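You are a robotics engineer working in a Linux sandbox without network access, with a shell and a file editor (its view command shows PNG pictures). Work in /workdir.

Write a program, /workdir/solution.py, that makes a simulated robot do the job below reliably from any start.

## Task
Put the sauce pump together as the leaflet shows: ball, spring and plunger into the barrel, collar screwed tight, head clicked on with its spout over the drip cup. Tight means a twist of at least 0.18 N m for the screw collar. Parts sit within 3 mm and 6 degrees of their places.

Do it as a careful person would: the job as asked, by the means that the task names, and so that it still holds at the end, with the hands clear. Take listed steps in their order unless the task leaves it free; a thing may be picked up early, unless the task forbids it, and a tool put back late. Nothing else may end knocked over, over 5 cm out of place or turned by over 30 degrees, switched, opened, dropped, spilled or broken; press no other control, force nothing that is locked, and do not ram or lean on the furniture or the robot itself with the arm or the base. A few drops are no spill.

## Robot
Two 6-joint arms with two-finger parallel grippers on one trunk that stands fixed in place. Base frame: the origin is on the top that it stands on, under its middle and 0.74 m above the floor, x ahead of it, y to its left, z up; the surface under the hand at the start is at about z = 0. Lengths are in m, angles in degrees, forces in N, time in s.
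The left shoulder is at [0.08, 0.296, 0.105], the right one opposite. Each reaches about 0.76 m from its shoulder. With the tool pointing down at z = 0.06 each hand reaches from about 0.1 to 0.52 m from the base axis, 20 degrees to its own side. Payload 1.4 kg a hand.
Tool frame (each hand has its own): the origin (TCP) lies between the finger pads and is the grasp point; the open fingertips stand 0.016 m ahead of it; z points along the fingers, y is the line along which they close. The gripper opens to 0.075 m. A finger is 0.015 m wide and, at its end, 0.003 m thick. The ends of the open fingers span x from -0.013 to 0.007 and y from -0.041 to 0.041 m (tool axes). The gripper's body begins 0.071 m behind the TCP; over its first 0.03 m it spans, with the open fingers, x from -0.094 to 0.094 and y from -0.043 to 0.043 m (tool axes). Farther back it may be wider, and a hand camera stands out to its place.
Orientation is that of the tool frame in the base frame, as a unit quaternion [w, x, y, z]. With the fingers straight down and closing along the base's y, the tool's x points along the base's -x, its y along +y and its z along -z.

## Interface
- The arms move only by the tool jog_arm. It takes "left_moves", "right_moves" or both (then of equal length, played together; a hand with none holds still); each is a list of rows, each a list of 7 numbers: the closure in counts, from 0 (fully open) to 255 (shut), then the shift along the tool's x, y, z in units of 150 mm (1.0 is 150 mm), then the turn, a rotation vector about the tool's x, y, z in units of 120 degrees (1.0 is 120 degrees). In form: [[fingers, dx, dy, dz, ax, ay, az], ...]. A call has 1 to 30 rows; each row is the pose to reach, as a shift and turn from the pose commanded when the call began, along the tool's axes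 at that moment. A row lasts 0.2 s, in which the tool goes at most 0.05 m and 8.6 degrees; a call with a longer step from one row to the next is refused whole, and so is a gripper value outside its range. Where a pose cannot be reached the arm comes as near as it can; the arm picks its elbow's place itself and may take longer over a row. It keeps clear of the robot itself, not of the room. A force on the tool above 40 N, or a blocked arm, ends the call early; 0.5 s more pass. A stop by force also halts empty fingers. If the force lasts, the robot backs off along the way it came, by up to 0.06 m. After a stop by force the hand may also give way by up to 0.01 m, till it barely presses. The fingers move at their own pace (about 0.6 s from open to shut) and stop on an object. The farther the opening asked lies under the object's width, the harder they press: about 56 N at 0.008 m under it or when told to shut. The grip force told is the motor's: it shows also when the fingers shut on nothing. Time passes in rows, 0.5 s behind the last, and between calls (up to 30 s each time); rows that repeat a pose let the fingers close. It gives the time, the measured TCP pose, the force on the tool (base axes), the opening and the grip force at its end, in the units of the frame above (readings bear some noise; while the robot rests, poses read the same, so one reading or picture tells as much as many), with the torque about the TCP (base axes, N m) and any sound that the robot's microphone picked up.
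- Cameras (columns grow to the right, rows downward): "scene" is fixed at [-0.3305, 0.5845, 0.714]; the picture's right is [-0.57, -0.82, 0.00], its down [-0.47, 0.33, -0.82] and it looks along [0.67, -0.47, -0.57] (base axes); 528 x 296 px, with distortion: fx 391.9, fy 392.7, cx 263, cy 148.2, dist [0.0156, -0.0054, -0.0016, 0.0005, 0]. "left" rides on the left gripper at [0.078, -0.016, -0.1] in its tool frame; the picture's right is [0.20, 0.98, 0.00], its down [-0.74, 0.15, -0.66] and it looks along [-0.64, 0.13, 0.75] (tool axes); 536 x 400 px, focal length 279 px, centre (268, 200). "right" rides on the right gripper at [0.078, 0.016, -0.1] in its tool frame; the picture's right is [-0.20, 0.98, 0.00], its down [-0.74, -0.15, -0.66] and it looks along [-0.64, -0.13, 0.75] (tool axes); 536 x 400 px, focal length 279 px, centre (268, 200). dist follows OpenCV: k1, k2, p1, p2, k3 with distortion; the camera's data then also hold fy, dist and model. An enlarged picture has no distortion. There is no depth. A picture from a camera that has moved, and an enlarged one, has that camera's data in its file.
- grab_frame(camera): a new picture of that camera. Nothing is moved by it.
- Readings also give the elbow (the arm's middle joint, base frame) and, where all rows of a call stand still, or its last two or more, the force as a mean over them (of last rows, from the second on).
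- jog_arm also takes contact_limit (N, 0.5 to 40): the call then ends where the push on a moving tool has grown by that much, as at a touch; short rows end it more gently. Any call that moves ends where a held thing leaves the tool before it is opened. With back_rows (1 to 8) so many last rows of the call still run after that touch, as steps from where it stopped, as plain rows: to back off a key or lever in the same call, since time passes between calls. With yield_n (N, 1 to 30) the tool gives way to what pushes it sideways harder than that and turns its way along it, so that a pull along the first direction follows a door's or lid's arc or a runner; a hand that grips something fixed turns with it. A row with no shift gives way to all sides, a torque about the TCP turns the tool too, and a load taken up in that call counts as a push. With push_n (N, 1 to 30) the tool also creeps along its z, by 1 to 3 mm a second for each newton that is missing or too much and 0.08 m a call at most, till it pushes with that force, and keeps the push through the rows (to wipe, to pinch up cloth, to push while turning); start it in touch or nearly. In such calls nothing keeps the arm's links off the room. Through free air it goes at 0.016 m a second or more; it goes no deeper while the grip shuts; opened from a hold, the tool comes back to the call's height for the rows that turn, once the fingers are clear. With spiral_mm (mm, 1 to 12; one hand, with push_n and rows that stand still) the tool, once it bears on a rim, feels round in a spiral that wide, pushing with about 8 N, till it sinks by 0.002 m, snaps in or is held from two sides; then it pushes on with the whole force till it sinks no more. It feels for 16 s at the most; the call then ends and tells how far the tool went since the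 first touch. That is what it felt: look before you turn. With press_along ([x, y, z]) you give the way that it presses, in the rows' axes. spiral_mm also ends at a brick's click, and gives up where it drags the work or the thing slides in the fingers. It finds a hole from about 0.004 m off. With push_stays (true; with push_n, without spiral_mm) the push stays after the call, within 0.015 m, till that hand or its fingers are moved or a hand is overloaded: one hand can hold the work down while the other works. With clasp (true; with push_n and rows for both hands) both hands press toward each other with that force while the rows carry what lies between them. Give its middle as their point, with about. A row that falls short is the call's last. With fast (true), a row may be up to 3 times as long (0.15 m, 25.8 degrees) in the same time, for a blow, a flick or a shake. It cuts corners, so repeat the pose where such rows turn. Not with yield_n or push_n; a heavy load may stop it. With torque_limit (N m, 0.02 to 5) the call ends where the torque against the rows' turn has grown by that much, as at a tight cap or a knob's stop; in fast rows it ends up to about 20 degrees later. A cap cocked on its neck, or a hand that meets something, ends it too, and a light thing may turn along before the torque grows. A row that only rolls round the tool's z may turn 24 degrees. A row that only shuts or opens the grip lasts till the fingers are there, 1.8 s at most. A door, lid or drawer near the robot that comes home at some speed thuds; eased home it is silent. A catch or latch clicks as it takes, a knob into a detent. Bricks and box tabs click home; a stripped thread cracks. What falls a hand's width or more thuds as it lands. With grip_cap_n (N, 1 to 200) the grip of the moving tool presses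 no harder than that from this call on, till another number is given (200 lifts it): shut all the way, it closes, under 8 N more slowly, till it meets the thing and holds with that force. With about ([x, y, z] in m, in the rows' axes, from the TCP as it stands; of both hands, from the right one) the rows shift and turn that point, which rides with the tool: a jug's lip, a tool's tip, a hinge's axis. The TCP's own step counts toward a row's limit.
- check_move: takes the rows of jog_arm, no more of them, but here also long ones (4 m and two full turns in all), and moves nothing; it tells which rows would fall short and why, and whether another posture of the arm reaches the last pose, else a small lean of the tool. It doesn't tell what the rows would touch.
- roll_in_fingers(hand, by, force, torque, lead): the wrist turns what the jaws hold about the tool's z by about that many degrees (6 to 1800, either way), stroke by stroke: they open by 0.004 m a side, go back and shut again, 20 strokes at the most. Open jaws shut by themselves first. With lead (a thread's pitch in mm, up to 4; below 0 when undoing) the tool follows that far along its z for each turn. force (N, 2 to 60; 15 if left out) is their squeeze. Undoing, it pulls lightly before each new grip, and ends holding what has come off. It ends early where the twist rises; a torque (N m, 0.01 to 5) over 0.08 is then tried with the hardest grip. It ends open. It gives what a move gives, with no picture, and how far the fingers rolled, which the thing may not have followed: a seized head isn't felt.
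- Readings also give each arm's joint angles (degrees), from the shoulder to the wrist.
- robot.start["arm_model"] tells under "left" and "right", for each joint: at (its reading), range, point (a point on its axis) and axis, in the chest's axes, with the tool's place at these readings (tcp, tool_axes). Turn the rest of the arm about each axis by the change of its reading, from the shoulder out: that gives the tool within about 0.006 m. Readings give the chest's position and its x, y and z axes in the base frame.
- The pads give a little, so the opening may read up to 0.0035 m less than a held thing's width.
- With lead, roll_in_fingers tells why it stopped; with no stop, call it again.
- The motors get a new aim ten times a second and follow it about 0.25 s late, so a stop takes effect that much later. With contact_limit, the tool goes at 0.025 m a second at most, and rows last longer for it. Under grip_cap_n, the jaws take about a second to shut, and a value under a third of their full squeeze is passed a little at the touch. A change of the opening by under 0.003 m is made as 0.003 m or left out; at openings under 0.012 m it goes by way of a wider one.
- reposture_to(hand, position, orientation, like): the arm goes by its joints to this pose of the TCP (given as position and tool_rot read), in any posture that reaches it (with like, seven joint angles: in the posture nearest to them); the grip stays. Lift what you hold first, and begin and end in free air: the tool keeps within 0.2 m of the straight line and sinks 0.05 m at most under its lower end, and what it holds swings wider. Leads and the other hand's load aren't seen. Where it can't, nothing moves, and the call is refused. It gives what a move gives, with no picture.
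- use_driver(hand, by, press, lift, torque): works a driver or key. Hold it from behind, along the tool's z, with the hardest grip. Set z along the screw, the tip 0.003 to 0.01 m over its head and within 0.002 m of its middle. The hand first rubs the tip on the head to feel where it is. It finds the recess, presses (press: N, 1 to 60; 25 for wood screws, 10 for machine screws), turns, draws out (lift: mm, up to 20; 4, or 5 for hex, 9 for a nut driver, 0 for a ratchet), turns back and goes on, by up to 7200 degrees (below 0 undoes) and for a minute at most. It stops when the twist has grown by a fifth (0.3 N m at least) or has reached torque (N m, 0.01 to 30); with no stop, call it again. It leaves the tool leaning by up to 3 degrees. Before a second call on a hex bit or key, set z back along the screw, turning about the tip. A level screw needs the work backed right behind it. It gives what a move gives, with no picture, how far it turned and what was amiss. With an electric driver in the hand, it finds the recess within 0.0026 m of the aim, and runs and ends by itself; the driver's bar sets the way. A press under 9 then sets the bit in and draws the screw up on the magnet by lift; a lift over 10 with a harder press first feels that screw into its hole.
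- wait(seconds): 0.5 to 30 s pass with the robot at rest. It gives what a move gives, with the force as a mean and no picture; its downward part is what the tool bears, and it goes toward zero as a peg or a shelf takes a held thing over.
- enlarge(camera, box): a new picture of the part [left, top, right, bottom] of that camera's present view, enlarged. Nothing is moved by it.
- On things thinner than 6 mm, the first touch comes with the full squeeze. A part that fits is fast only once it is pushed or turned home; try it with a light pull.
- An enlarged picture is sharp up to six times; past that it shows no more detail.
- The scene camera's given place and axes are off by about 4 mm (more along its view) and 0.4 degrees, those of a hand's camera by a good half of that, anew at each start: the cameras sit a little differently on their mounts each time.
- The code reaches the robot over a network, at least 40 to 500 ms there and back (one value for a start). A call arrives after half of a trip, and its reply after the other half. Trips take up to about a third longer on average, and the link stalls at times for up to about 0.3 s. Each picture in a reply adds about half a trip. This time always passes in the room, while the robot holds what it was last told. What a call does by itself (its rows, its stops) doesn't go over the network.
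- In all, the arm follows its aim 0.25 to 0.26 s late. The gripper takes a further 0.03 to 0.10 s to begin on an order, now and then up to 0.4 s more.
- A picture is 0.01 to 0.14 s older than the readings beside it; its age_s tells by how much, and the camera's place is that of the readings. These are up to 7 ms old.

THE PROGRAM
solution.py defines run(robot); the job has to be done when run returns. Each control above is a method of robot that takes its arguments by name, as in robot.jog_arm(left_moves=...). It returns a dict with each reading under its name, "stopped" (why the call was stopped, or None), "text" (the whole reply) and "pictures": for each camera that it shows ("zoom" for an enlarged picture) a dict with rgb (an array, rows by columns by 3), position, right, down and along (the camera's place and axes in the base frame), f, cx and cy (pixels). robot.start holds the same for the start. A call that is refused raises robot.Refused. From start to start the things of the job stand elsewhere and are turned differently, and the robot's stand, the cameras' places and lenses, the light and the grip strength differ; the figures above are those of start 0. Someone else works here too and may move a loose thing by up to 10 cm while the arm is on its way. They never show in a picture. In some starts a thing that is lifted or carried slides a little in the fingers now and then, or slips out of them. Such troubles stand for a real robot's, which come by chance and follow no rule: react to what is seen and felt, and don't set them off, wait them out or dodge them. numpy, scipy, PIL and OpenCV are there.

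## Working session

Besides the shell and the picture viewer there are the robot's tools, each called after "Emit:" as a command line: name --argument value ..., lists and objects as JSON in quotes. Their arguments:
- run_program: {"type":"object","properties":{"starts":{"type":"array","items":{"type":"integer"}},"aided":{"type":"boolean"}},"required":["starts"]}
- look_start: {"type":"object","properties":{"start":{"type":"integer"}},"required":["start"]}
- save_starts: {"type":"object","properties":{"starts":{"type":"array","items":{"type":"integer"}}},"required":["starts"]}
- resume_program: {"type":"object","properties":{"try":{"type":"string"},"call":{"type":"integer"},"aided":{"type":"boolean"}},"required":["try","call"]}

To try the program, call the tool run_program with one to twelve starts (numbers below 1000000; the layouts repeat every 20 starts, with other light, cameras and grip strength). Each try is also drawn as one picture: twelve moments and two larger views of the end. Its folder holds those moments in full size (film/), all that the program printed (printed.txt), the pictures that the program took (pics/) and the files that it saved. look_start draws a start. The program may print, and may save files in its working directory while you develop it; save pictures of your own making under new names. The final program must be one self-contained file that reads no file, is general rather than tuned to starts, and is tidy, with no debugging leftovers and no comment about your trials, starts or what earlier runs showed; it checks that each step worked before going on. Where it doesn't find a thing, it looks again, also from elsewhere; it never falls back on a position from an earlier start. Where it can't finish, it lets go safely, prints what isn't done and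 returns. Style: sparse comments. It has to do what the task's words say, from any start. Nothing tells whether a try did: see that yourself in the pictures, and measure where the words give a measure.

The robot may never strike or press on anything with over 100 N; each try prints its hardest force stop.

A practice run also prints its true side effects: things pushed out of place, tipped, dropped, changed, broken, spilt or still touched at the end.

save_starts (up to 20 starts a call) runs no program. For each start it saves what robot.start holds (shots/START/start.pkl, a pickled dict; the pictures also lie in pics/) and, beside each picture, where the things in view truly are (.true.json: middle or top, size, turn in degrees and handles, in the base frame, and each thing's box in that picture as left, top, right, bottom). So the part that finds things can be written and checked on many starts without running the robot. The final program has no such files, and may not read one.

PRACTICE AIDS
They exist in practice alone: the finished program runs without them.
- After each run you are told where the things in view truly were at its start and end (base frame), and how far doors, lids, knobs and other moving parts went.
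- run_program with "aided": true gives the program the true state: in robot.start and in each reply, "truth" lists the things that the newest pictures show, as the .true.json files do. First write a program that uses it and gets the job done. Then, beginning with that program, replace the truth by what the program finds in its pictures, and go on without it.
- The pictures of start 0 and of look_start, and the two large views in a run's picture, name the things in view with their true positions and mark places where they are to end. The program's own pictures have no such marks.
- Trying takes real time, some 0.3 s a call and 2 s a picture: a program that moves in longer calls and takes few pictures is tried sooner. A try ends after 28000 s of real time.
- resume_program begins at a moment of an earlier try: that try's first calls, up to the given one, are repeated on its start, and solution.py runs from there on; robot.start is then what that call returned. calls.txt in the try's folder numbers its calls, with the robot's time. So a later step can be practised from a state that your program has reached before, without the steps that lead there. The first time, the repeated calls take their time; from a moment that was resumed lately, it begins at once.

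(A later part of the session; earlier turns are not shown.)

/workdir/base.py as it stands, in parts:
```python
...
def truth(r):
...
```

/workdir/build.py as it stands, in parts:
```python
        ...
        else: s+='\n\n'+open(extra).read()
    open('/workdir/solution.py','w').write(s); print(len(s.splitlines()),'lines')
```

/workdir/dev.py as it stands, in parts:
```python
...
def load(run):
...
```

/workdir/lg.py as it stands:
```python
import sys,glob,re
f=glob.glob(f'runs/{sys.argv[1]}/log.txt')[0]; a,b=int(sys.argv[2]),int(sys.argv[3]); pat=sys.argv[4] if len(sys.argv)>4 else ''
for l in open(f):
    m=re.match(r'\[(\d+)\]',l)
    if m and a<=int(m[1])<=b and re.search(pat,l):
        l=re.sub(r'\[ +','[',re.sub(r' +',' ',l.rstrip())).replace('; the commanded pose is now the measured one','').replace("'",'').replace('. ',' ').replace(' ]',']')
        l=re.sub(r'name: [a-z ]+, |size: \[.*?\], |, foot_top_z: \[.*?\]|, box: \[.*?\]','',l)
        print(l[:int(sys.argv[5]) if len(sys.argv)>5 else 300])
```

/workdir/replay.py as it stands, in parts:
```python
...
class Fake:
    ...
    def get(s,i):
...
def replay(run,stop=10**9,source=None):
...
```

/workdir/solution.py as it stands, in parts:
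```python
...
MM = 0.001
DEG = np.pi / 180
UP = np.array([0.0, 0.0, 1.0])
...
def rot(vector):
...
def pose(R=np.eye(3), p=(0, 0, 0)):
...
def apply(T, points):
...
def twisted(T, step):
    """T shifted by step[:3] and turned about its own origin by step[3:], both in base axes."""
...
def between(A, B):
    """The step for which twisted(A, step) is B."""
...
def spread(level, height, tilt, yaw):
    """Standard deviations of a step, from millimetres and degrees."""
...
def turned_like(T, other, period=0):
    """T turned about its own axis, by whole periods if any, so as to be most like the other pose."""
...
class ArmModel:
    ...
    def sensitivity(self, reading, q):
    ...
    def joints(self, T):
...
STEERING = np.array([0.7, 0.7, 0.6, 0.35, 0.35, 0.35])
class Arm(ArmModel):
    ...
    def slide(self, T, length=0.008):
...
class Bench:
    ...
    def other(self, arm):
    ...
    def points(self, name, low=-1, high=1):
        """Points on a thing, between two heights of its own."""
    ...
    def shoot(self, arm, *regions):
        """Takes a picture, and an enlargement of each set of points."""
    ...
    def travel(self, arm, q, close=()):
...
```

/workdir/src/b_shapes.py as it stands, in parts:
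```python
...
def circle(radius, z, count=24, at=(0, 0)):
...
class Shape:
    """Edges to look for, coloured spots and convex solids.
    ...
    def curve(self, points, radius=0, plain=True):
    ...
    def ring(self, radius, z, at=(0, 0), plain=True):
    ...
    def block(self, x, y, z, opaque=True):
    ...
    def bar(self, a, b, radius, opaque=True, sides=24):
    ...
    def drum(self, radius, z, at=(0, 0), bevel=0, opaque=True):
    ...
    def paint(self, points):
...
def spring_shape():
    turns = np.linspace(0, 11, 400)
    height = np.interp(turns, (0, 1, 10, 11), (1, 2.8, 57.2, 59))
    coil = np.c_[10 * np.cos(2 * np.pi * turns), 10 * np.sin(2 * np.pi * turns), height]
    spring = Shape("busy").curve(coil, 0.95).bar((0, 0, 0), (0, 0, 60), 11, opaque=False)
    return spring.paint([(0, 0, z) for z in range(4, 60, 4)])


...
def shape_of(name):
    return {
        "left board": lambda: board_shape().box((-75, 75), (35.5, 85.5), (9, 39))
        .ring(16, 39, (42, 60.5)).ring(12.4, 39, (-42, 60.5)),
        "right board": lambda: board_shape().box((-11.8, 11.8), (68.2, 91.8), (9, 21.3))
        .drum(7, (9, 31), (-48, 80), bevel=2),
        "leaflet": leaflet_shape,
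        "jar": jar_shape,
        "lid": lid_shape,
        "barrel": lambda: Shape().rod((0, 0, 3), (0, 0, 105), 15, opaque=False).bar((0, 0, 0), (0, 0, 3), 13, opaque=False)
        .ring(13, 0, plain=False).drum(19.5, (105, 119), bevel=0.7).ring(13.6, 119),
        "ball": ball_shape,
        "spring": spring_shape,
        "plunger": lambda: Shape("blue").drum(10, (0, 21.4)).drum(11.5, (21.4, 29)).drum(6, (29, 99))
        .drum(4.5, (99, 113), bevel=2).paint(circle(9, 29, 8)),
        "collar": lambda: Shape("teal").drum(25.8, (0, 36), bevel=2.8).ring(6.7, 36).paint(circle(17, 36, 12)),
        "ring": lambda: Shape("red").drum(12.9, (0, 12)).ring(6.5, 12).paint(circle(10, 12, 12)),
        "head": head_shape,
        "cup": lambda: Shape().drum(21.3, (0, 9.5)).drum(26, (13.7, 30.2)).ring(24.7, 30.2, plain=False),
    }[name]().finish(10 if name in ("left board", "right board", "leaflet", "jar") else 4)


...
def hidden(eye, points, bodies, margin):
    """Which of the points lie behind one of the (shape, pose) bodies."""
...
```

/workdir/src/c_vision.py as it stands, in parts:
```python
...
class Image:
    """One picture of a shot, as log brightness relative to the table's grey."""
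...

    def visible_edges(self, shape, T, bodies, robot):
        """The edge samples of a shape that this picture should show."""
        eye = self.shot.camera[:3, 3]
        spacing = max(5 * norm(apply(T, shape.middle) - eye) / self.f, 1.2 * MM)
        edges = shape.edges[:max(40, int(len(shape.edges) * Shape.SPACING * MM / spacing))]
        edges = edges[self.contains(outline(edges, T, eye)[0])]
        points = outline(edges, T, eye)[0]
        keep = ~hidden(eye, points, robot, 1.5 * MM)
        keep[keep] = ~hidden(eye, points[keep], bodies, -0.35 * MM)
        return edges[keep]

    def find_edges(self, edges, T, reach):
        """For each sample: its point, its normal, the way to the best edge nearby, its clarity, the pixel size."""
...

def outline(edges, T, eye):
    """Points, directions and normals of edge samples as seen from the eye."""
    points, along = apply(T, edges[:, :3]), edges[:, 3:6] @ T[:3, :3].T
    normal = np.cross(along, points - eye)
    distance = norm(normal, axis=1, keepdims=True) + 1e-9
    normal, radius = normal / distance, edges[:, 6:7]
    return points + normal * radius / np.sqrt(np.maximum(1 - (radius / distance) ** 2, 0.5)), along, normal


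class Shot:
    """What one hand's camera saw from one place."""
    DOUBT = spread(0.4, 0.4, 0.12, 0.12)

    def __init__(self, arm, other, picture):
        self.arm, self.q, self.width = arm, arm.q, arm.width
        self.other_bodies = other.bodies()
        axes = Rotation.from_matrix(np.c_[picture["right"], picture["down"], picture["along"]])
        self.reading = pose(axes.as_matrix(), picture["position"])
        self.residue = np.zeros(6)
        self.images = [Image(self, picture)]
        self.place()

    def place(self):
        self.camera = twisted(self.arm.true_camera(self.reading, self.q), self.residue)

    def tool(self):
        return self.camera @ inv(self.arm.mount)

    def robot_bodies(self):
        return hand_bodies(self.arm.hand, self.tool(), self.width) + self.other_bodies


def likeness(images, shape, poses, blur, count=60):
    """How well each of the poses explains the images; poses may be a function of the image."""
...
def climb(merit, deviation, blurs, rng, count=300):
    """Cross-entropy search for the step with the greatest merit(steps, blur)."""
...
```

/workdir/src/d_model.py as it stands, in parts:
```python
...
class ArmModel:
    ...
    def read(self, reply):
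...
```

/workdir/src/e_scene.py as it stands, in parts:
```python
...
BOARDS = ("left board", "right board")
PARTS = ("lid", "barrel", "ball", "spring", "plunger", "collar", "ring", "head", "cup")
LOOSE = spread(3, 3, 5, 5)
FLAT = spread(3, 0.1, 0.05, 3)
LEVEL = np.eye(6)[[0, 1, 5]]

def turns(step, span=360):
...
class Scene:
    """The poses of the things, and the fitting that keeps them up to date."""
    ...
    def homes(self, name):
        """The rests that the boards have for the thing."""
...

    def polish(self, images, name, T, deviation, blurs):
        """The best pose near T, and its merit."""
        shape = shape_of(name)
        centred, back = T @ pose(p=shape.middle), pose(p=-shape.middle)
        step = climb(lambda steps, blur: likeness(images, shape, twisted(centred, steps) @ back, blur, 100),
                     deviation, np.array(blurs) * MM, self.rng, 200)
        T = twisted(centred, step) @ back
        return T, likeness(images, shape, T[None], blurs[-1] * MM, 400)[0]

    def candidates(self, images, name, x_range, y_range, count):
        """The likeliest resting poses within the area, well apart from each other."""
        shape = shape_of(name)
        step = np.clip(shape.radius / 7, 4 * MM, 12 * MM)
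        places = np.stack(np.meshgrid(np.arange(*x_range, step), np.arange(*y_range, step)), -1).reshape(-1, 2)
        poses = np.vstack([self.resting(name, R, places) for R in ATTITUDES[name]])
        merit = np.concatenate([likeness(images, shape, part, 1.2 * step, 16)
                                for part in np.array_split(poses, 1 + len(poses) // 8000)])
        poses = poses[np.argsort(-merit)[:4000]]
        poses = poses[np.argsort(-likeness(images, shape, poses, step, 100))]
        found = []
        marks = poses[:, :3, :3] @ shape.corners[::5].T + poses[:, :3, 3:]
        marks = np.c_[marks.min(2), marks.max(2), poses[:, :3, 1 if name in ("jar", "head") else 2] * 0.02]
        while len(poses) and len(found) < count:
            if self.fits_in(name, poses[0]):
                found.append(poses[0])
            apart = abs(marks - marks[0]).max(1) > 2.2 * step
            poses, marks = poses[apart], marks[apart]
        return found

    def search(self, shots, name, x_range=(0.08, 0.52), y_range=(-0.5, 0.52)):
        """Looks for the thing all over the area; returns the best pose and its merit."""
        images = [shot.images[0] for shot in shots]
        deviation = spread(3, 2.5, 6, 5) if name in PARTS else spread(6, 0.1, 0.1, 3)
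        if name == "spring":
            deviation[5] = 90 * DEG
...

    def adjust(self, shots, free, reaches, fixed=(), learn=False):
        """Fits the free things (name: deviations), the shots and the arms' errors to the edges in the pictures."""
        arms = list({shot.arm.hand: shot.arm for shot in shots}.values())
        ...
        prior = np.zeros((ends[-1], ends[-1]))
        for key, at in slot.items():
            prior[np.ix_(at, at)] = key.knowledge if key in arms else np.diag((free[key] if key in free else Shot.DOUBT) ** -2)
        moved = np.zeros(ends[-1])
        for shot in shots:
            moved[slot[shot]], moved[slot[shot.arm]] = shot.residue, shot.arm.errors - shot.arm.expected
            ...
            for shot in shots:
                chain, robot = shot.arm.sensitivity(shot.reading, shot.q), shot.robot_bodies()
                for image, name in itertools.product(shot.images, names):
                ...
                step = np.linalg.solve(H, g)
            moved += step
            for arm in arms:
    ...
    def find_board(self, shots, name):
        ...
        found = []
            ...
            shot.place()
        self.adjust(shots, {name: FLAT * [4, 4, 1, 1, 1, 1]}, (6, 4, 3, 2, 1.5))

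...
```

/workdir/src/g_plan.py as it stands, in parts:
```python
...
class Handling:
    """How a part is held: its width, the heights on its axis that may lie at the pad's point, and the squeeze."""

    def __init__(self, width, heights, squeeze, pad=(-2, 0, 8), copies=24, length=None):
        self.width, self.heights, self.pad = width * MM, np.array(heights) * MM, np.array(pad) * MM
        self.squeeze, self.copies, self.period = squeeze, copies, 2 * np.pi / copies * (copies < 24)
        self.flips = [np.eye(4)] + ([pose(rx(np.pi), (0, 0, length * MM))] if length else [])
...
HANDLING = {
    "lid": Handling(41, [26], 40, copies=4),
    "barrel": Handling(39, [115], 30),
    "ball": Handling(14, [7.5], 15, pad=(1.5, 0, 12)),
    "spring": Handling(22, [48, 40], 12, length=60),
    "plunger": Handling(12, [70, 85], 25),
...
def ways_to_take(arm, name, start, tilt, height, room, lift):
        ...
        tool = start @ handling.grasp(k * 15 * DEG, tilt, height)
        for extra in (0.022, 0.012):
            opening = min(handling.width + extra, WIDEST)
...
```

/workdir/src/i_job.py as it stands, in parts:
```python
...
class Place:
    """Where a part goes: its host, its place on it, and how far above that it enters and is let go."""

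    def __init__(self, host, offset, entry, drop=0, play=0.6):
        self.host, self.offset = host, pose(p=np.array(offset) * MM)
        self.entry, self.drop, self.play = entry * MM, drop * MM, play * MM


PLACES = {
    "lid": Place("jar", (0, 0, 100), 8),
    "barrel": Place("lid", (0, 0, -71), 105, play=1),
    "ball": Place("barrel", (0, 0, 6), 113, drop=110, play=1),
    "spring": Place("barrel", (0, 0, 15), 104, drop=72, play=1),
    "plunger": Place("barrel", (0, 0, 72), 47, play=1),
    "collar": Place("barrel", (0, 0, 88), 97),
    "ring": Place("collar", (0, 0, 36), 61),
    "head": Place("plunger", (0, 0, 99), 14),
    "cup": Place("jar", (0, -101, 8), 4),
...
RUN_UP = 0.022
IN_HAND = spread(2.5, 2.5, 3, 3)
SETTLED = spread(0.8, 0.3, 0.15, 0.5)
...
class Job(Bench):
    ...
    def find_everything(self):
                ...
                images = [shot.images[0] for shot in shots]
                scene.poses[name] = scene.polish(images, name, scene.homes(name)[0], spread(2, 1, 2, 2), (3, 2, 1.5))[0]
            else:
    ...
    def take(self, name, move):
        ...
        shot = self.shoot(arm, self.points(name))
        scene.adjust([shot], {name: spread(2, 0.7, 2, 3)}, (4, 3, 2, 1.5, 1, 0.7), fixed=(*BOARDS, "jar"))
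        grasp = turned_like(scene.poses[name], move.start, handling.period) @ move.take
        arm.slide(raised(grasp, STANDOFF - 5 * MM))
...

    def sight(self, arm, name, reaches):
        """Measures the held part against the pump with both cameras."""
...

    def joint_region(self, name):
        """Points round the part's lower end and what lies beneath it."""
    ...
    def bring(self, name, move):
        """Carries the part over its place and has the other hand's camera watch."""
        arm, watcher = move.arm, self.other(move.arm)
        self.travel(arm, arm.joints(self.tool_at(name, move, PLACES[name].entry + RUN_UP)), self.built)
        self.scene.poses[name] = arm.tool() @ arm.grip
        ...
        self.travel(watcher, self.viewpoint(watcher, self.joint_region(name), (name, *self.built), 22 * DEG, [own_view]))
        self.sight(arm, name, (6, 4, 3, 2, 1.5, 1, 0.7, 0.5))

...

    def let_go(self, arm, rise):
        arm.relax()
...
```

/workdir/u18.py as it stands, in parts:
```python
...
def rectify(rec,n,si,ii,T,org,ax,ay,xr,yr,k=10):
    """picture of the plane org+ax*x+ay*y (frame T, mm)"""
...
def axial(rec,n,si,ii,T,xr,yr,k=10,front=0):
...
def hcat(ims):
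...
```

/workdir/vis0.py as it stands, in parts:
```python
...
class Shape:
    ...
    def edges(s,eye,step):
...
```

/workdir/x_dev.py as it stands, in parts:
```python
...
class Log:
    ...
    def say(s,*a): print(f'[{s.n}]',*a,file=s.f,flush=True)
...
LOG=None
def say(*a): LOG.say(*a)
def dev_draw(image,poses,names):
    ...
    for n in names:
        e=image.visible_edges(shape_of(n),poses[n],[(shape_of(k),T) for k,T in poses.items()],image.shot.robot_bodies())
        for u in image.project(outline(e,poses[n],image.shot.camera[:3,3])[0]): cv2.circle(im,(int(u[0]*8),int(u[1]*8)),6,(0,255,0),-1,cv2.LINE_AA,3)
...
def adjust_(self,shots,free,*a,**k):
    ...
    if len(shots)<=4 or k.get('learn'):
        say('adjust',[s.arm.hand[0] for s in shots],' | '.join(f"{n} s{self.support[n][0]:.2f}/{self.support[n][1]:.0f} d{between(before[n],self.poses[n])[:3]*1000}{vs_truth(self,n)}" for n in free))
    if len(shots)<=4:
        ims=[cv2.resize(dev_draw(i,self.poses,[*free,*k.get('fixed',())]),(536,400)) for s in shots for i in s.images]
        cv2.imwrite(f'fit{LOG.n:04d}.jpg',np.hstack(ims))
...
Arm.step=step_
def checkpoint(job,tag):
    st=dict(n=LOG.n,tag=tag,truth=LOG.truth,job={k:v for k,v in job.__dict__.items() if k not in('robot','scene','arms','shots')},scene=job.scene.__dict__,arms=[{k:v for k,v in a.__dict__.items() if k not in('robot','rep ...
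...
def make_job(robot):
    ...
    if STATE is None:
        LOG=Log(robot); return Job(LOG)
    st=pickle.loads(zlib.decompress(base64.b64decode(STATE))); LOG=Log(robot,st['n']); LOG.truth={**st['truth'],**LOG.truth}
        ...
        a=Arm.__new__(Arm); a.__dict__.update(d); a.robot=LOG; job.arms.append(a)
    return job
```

```bash
cd /workdir; python3 lg.py 012_start9 80 107 'adj|plan|cap' 420; ls runs/012_start9/fit00[89]* runs/012_start9/fit010*; python3 fm.py 012_start9 .75 4 106 181 224
```

```text
[83] adjust [l] barrel s0.80/367 d[-0.4 0.1 -0.1] err[1.8 0 -0.1] tilt 0.3/0
[90] l 2 at [361.1 210.9 129.5] F [0.3 0 0.5] M [-0.1 -0.1 -0.4] w 36.7 g 26 {grip_cap_n: 30}
[97] adjust [l, r] barrel s0.75/303 d[-1.8 1.6 -2.4] err[3.3 -0.7 -2.8] tilt 3.2/1 | jar s0.80/162 d[-1 -0.2 0] err[0.8 -0.4 0.3] tilt 0.2/0 | lid s0.74/543 d[-0.6 0.8 0.1] err[1.5 0.9 0.6] tilt 0.5/0
[106] adjust [l, r] barrel s0.73/301 d[0.5 0.2 -0] err[2.7 -1 -1.1] tilt 0.6/3 | jar s0.85/160 d[0 0 0.] err[0.8 -0.3 0.3] tilt 0.2/0 | lid s0.73/664 d[-0.3 -0.3 0] err[1.3 0.6 0.7] tilt 0.4/0
runs/012_start9/fit0083.jpg
runs/012_start9/fit0097.jpg
runs/012_start9/fit0106.jpg
```

View /workdir/v/a.png

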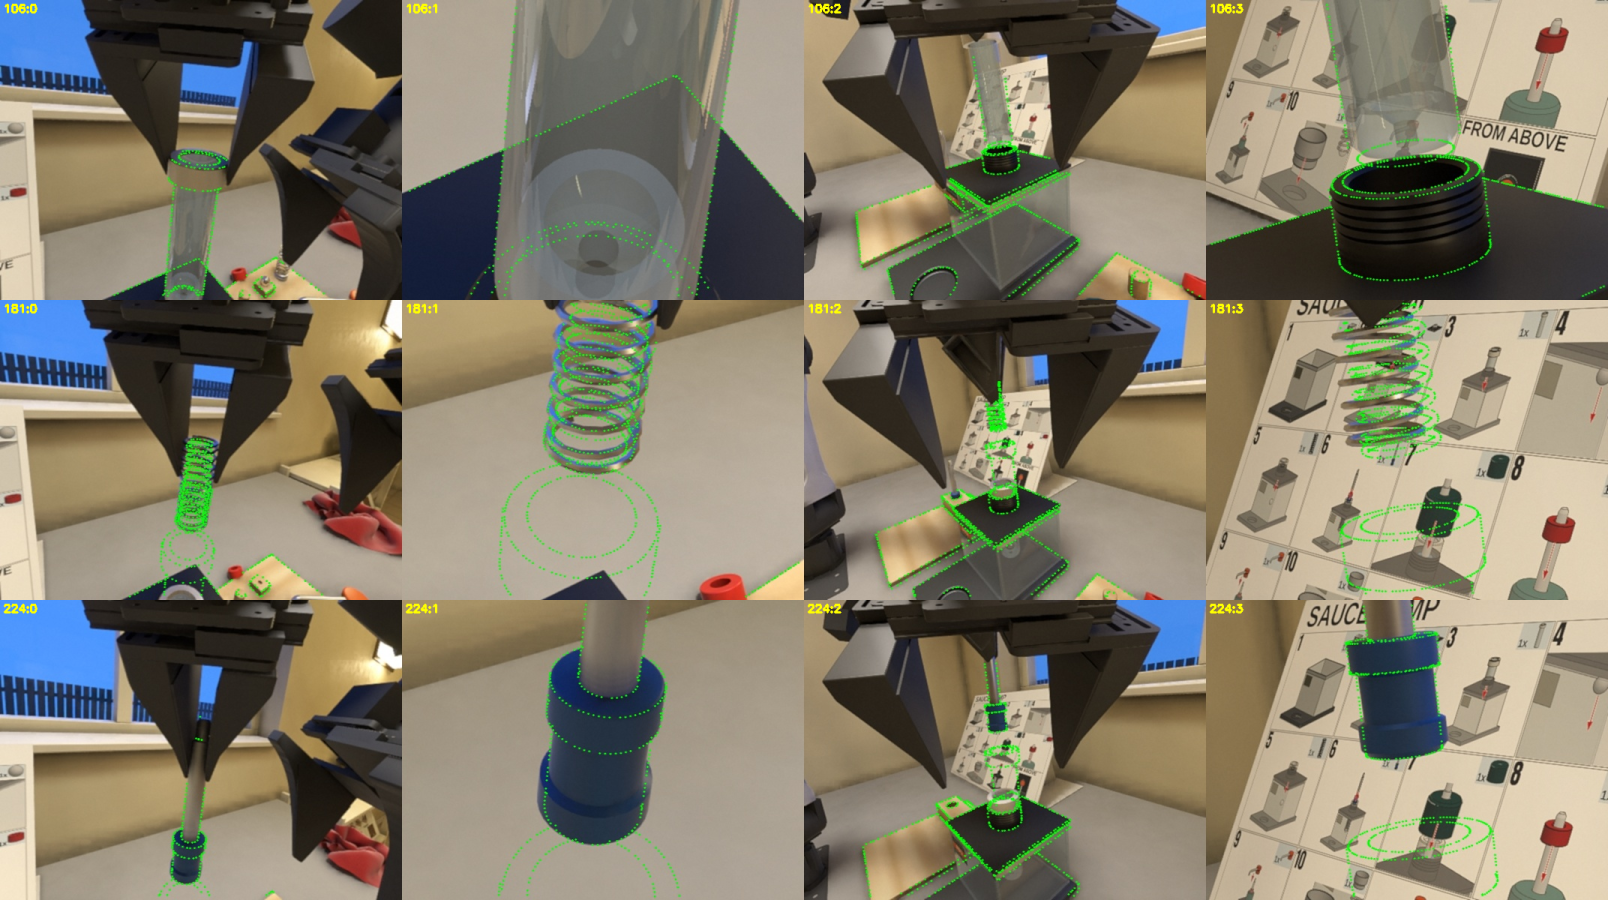

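```bash
cd /workdir; cat > ed.py <<'E'
def sub(f,a,b,n=1):
    s=open(f).read(); assert s.count(a)>=1,(f,a); open(f,'w').write(s.replace(a,b) if n==0 else s.replace(a,b,n))
def cut(f,a,b,new):
    s=open(f).read(); i=s.index(a); j=s.index(b,i+1) if b else len(s); open(f,'w').write(s[:i]+new+s[j:])
E
python3 u17.py 012_start9 > /dev/null; cat > u19.py <<'E'
from u18 import *
rec=pickle.load(open('v/rec_012_start9.pkl','rb')); P=lambda n,x:[r for r in rec if r[0]==n][0][2][x]
a=axial(rec,233,1,1,P(233,'plunger'),(-16,16),(-6,36),14); b=axial(rec,190,1,1,P(190,'spring'),(-16,16),(-6,36),14)
rec=pickle.load(open('v/rec_011_start11.pkl','rb'))
T=P(198,'barrel'); c=rectify(rec,175,1,1,T,(0,0,119),np.array([1,0,0]),np.array([0,1,0]),(-22,22),(-22,22),13)
cv2.imwrite('v/a.png',hcat([a,b,c]))
E
python3 u19.py
```

```text
(no output)
```

View /workdir/v/a.png

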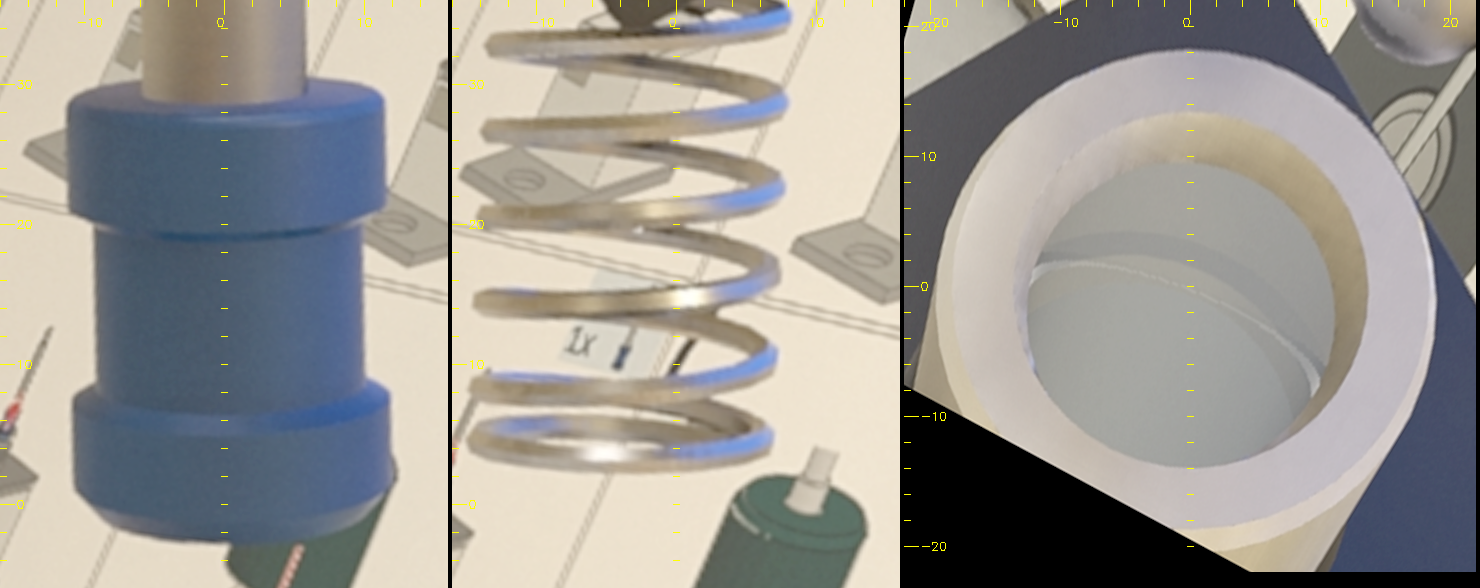

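```bash
cd /workdir; python3 - <<'E'
from ed import *
cut('src/b_shapes.py','    turns = np.linspace(0, 11','    return spring.paint','''    height = np.linspace(2.5, 57.5, 400)
    angle = 2 * np.pi * (height - 30) / 6.05
    spring = Shape("busy").curve(np.c_[10 * np.cos(angle), 10 * np.sin(angle), height], 0.85)
    for z in (0.9, 59.1):
        spring.curve(circle(10, z, 48)[np.arange(49) % 48], 0.85)
    spring.bar((0, 0, 0), (0, 0, 60), 11, opaque=False)
''')
sub('src/b_shapes.py','''Shape("blue").drum(10, (0, 21.4)).drum(11.5, (21.4, 29)).drum(6, (29, 99))
        .drum(4.5, (99, 113), bevel=2).paint(circle(9, 29, 8)),''','''Shape("blue").drum(9.5, (0, 21)).drum(11.3, (2, 7.7)).drum(11.3, (21.2, 29.2))
        .drum(6, (29, 99)).drum(4.5, (99, 113), bevel=2).paint(circle(9, 29, 8)),''')
sub('src/b_shapes.py','.drum(19.5, (105, 119), bevel=0.7).ring(13.6, 119),','.drum(19.3, (105, 119), bevel=1).ring(13.5, 119),')

cut('src/c_vision.py','def outline(','def outline(','') if 0 else None
sub('src/c_vision.py','''def outline(edges''','''class Match:
    """A thing's edge samples against one picture."""

    def __init__(self, image, edges, T, reach):
        self.points, self.normal, self.way, clarity, pixel = image.find_edges(edges, T, reach)
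        noise = np.hypot(0.7 * pixel, 0.3 * MM)
        self.weight, self.scale = clarity / (1.5 * noise) ** 2, np.maximum(reach / 2.5, noise)
        self.tally = np.array([(clarity * (abs(self.way) < 1.3 * noise)) @ edges[:, 7], edges[:, 7].sum()])

    def slopes(self, pivot):
        return np.c_[self.normal, np.cross(self.points - pivot, self.normal)]


def robust_step(prior, moved, terms):
    """The step that best meets the terms (unknowns, slopes, match), and what is then known of it."""
    step = np.zeros(len(moved))
    for _ in range(4):
        H, g = prior.copy(), -prior @ moved
        for at, J, match in terms:
            weighted = J.T * (match.weight / (1 + ((match.way - J @ step[at]) / match.scale) ** 2) ** 2)
            H[np.ix_(at, at)] += weighted @ J
            g[at] += weighted @ match.way
        step = np.linalg.solve(H, g)
    return step, H


class Doubt:
    """How far a thing's pose may be off: a step along given axes about a point of it, and a spin."""

    def __init__(self, step, spin=0.01, axes=np.eye(3), pivot=None):
        self.deviation, self.axes, self.pivot = np.r_[step, spin * DEG], axes, pivot

    def frame(self, shape, T):
        return pose(self.axes, apply(T, shape.middle if self.pivot is None else self.pivot))

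    def moved(self, shape, T, steps):
        frame = self.frame(shape, T)
        return frame @ twisted(np.eye(4), steps[..., :6]) @ inv(frame) @ T @ pose(rot(steps[..., 6:] * UP))

    def knowledge(self, shape, T):
        lever = np.cross(self.axes.T, T[:3, 3] - self.frame(shape, T)[:3, 3]).T
        root = np.block([[self.axes, lever, np.zeros((3, 1))], [np.zeros((3, 3)), self.axes, T[:3, 2:3]]]) * self.deviation
        return inv(root @ root.T)


def outline(edges''')
f='src/e_scene.py'
sub(f,'''LOOSE = spread(3, 3, 5, 5)
FLAT = spread(3, 0.1, 0.05, 3)
''','''LOOSE = Doubt(spread(3, 2.5, 5, 5))
FLAT = Doubt(spread(3, 0.1, 0.05, 3))
ADRIFT = Doubt(spread(8, 0.1, 0.05, 3))
''')
cut(f,'    def polish(','    def candidates(','''    def polish(self, images, name, T, doubt, blurs, count=200):
        """The likeliest pose near T."""
        shape = shape_of(name)
        step = climb(lambda steps, blur: likeness(images, shape, doubt.moved(shape, T, steps), blur, 100),
                     doubt.deviation, np.array(blurs) * MM, self.rng, count)
        return doubt.moved(shape, T, step)

    def snap(self, images, name, T, doubt, reaches):
        """Fits one thing to the nearest edges; returns its pose and the share of its edges that are there."""
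        shape, moved = shape_of(name), np.zeros(6)
        prior, bodies = doubt.knowledge(shape, T), self.bodies(name) + [(shape, T)]
        samples = [(image, image.visible_edges(shape, T, bodies)) for image in images]
        for reach in reaches:
            matches = [Match(image, edges, T, reach * MM) for image, edges in samples if len(edges) > 3]
            step, _ = robust_step(prior, moved, [(np.arange(6), match.slopes(T[:3, 3]), match) for match in matches])
            T, moved = twisted(T, step), moved + step
        good, seen = sum((match.tally for match in matches), np.zeros(2))
        return T, good / (seen + 8)

    def refit(self, shots, name, doubt):
        """Fits a thing afresh from several starts round its believed pose; returns the share of its edges found."""
        images, T = [image for shot in shots for image in shot.images], self.poses[name]
        starts = [T, self.polish(images, name, T, doubt, (4, 3, 2, 1.5, 1, 1))]
        if name == "spring":
            starts += [self.polish(images, name, T @ pose(R), doubt, (2, 1.5, 1, 1, 0.7, 0.7, 0.5), 500) for R in turns(60)]
        found = [self.snap(images, name, start, doubt, (2, 1.5, 1, 0.7, 0.5)) for start in starts]
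        self.poses[name], share = max(found, key=lambda item: item[1])
        return share

''')
cut(f,'        deviation = spread(3, 2.5, 6, 5) if','    def adjust(','''        doubt = Doubt(spread(3, 2.5, 6, 5), 90 if name == "spring" else 0.01) if name in PARTS else ADRIFT
        found = self.homes(name) + self.candidates(images, name, x_range, y_range, 6)
        found = np.array([self.polish(images, name, T, doubt, (5, 4, 3, 2, 2, 1.5)) for T in found])
        merits = likeness(images, shape_of(name), found, 1.5 * MM, 400)
        return found[merits.argmax()], merits.max()

''')
cut(f,'        for key, at in slot.items():','        moved = np.zeros(ends','''        for key, at in slot.items():
            prior[np.ix_(at, at)] = (free[key].knowledge(shape_of(key), self.poses[key]) if key in free
                                     else key.knowledge)
''')
cut(f,'                chain, robot = shot','            moved += step','''                chain = shot.arm.sensitivity(shot.reading, shot.q)
                for image, name in itertools.product(shot.images, names):
                    T = self.poses[name]
                    if round_ % 3 == 0:
                        samples[image, name] = image.visible_edges(shape_of(name), T, self.bodies())
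                    if len(samples[image, name]) > 3:
                        match = Match(image, samples[image, name], T, reach)
                        J = -match.slopes(shot.camera[:3, 3])
                        J, at = np.c_[J @ chain, J], np.r_[slot[shot.arm], slot[shot]]
                        if name in free:
                            J, at = np.c_[J, match.slopes(T[:3, 3])], np.r_[at, slot[name]]
                        terms.append((at, J, match))
                        tally[name] += match.tally
            step, H = robust_step(prior, moved, terms)
''')
sub(f,'{name: FLAT * [4, 4, 1, 1, 1, 1]}','{name: ADRIFT}')
sub(f,'(name: deviations)','(name: doubt)')
f='src/c_vision.py'
sub(f,'def visible_edges(self, shape, T, bodies, robot):','def visible_edges(self, shape, T, bodies):')
sub(f,'hidden(eye, points, robot, 1.5 * MM)','hidden(eye, points, self.shot.robot_bodies(), 1.5 * MM)')
sub(f,'    DOUBT = spread(0.4, 0.4, 0.12, 0.12)\n','    knowledge = np.diag(spread(0.4, 0.4, 0.12, 0.12) ** -2)\n')
sub('dev.py',',image.shot.robot_bodies())',')'); sub('x_dev.py',',image.shot.robot_bodies())',')')

f='src/g_plan.py'
sub(f,'''pad=(-2, 0, 8), copies=24, length=None):
        self.width, self.heights, self.pad = width * MM, np.array(heights) * MM, np.array(pad) * MM
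''','''pad=(-2, 0, 8), copies=24, length=None, spare=(22, 12)):
        self.width, self.heights, self.pad, self.spare = (np.array(v) * MM for v in (width, heights, pad, spare))
''')
sub(f,'for extra in (0.022, 0.012):','for extra in handling.spare:')
sub(f,'Handling(14, [7.5], 15, pad=(1.5, 0, 12))','Handling(14, [7], 15, pad=(2.5, 0, 12.3), spare=(7,))')

f='src/i_job.py'
sub(f,'''entry, drop=0, play=0.6):
        self.host, self.offset = host, pose(p=np.array(offset) * MM)
        self.entry, self.drop, self.play = entry * MM, drop * MM, play * MM
''','''entry, drop=0, play=0.6, hole=None):
        self.host, self.offset, self.hole = host, pose(p=np.array(offset) * MM), hole and hole * MM
        self.entry, self.drop, self.play = entry * MM, drop * MM, play * MM
''')
sub(f,'''"spring": Place("barrel", (0, 0, 15), 104, drop=72, play=1),
    "plunger": Place("barrel", (0, 0, 72), 47, play=1),
    "collar": Place("barrel", (0, 0, 88), 97),
    "ring": Place("collar", (0, 0, 36), 61),
    "head": Place("plunger", (0, 0, 99), 14),''','''"spring": Place("barrel", (0, 0, 12), 107, drop=74, play=1),
    "plunger": Place("barrel", (0, 0, 72), 47, play=1),
    "collar": Place("barrel", (0, 0, 88), 97, hole=33),
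    "ring": Place("collar", (0, 0, 36), 61, hole=3),
    "head": Place("plunger", (0, 0, 99), 14, hole=3),''')
cut(f,'IN_HAND =','HOMES','''SETTLED = Doubt(spread(0.8, 0.3, 0.15, 0.5))
''')
sub(f,"scene.polish(images, name, scene.homes(name)[0], spread(2, 1, 2, 2), (3, 2, 1.5))[0]","scene.polish(images, name, scene.homes(name)[0], Doubt(spread(2, 1, 2, 2)), (3, 2, 1.5))")
sub(f,'''        scene.adjust([shot], {name: spread(2, 0.7, 2, 3)}, (4, 3, 2, 1.5, 1, 0.7), fixed=(*BOARDS, "jar"))
''','''        scene.adjust([shot], {}, (4, 3, 2, 1.5, 1), fixed=(*BOARDS, "jar"))
        doubt = Doubt(spread(2.5, 0.7, 2, 3), 30 if name == "spring" else 0.01)
        scene.refit([shot], name, doubt)
        scene.adjust([shot], {name: doubt}, (1, 0.7, 0.5), fixed=(*BOARDS, "jar"))
''')
cut(f,'    def sight(','    def joint_region','''    def sight(self, arm, name, slip):
        """Measures the held part against the pump with both cameras; slip is how far it may have slid."""
        scene, tool = self.scene, arm.tool()
        scene.poses[name] = tool @ arm.grip
        regions = [self.joint_region(name)]
        upper = [self.points(name, low=0.06)] if name in ("barrel", "plunger") else []
        shots = [self.shoot(arm, *regions, *upper), self.shoot(self.other(arm), *regions)]
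        pump = {part: FLAT if part == "jar" else SETTLED for part in self.built if part not in ("ball", "spring")}
        if "plunger" in pump:
            pump["plunger"] = Doubt(spread(0.5, 1, 2, 0.1), pivot=(0, 0, 0.015))
        scene.adjust(shots, pump, (3, 2, 1.5, 1), fixed=BOARDS)
        scene.poses[name] = arm.tool() @ arm.grip
        doubt = Doubt(np.r_[np.array([slip, 0.3 + slip / 5, slip]) * MM, np.array([0.4, 1, 0.4]) * slip * DEG],
                      15 * slip if name == "spring" else 0.01, tool[:3, :3], apply(inv(arm.grip), HANDLING[name].pad))
        scene.refit(shots, name, doubt)
        scene.adjust(shots, {name: doubt, **pump}, (1, 0.7, 0.5), fixed=BOARDS)
        arm.grip = inv(arm.tool()) @ scene.poses[name]

''')
cut(f,'        self.sight(arm, name, (6, 4','    def let_go','''        self.sight(arm, name, 2.5)

    def upright(self, name, move):
        """The tool's orientation in which the part stands as it should."""
        grip = move.arm.grip
        return (turned_like(self.seat(name), move.goal @ move.put @ grip, HANDLING[name].period) @ inv(grip))[:3, :3]

    def lead(self, name, move, height):
        """The point of the held part that has to keep to the way in, and where it belongs at that height."""
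        place, seat = PLACES[name], self.seat(name)[:3, 3]
        along = place.hole or max(0, place.entry - height)
        if place.hole:
            stem = self.scene.poses["plunger"]
            top = apply(stem, (0, 0, 0.105))
            share = np.clip((seat[2] + height + along - top[2] + 0.045) / 0.03, 0, 1) if name == "collar" else 1
            level = min(seat[2] + height + along, top[2])
            seat[:2] += share * (top + stem[:3, 2] * (level - top[2]) - seat)[:2]
        return apply(move.arm.grip, (0, 0, along)), seat + (height + along) * UP

    def tool_at(self, name, move, height):
        point, goal = self.lead(name, move, height)
        return pose(move.attitude, goal - move.attitude @ point)

    def step(self, name, move, height, gains=STEERING):
        return move.arm.step(self.tool_at(name, move, height), self.lead(name, move, height)[0], gains)

    def line_up(self, name, move):
        """Brings the part just above its entry. The joints only steer finely while they keep moving one way."""
        arm, place = move.arm, PLACES[name]
        for _ in range(3):
            move.attitude = self.upright(name, move)
            for height in (RUN_UP, 15 * MM):
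                arm.slide(self.tool_at(name, move, place.entry + height))
            for height in np.array([12, 9.5, 7]) * MM:
                self.step(name, move, place.entry + height)
            self.sight(arm, name, 1)
            if norm(between(pose(move.attitude), pose(self.upright(name, move)))) < 1.5 * DEG:
                for height in np.array([5, 3, 1.5, 0.5]) * MM:
                    if norm(self.step(name, move, place.entry + height)[:2]) < place.play and height < 4 * MM:
                        return

    def lower(self, name, move, end):
        """Goes straight down until something is in the way; returns the height reached."""
        arm, entry = move.arm, PLACES[name].entry
        height = entry + 1 * MM
        while height > end:
            height = max(end, height - (2.5 * MM if height > entry - 8 * MM else 5 * MM))
            miss = self.step(name, move, height, np.array([0.3, 0.3, 0, 0.1, 0.1, 0.1]))
            if miss[2] < -8 * MM:
                break
        self.scene.poses[name] = arm.tool() @ arm.grip
        return height - miss[2]

    def put(self, name, move):
        arm, place = move.arm, PLACES[name]
        self.bring(name, move)
        self.line_up(name, move)
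        reached = self.lower(name, move, place.drop or -7 * MM)
        say('reached', name, reached * 1000, LOG.truth.get(name))
        if name == 'collar': checkpoint(self, 'collar_on')
        self.let_go(arm, max(place.entry + 8 * MM - reached, 0.02))
        self.scene.poses[name] = turned_like(self.seat(name), self.scene.poses[name]) if name != 'collar' else self.scene.poses[name]
        self.built.append(name)

''')
sub(f,"        self.travel(arm, arm.joints(self.tool_at(","        move.attitude = self.upright(name, move)\n        self.travel(arm, arm.joints(self.tool_at(")
sub('x_dev.py','def checkpoint','''_image=Image.__init__
def image_(self,*a): _image(self,*a); self.n=LOG.n
Image.__init__=image_
_refit=Scene.refit
def refit_(self,shots,name,doubt,*a,**k):
    A=lambda a:{k:v for k,v in a.__dict__.items() if k not in('robot','reply')}
    pickle.dump(dict(name=name,doubt=doubt.__dict__,poses=self.poses,truth=LOG.truth,arms=[A(a) for a in JOBS[0].arms],shots=[dict(hand=s.arm.hand,q=s.q,width=s.width,reading=s.reading,residue=s.residue,images=[(i.n,i.f,i.centre) for i in s.images]) for s in shots]),open(f'refit{LOG.n:04d}_{name}.pkl','wb'))
    return _refit(self,shots,name,doubt,*a,**k)
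Scene.refit=refit_
JOBS=[]
def checkpoint''')
sub('x_dev.py','LOG=Log(robot); return Job(LOG)','LOG=Log(robot); JOBS.append(Job(LOG)); return JOBS[0]')
sub('x_dev.py','    return job\n','    JOBS.append(job); return job\n')
sub('x_dev.py',"for n in free))\n","for n in free)) if free and a[0][-1]<1 or len(shots)>4 else 0\n")
sub('x_dev.py',"    if len(shots)<=4:\n","    if len(shots)<=4 and a[0][-1]<1:\n")
E
python3 build.py x_dev.py x2.py; cat > u14.py <<'E'
from replay import *
g=replay('012_start9',source='/workdir/solution.py')
E
time python3 u14.py | tail -8; cut -c1-150 /tmp/rp/log.txt | grep adjust
```

```text
1654 lines
DIVERGED at 77 jog_arm grab_frame
[40] adjust ['l', 'l', 'l', 'l', 'l', 'l', 'l', 'l', 'l', 'r', 'r', 'r', 'r', 'r', 'r', 'r', 'r', 'r'] left board s0.80/1420 d[-0.2 -0.1 -0. ] err[ 0.
[44] adjust ['l'] lid s0.94/619 d[-0.1  0.   0. ] err[-0.1 -0.7  0.9] tilt 0.7/0
[58] adjust ['l', 'r'] lid s0.83/945 d[0.3 0.1 0.1] err[ 0.8 -0.2 -0.2] tilt 0.3/0 | jar s0.75/552 d[ 0.2 -0.   0. ] err[ 1.8 -0.2  0.2] tilt 0.1/0
[67] adjust ['l', 'r'] lid s0.84/950 d[0.1 0.4 0. ] err[ 1.3 -0.4  0.4] tilt 0.3/0 | jar s0.74/549 d[-0.  0. -0.] err[ 1.7 -0.3  0.3] tilt 0.2/0
real	0m42.242s
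user	0m41.612s
sys	0m0.535s
```

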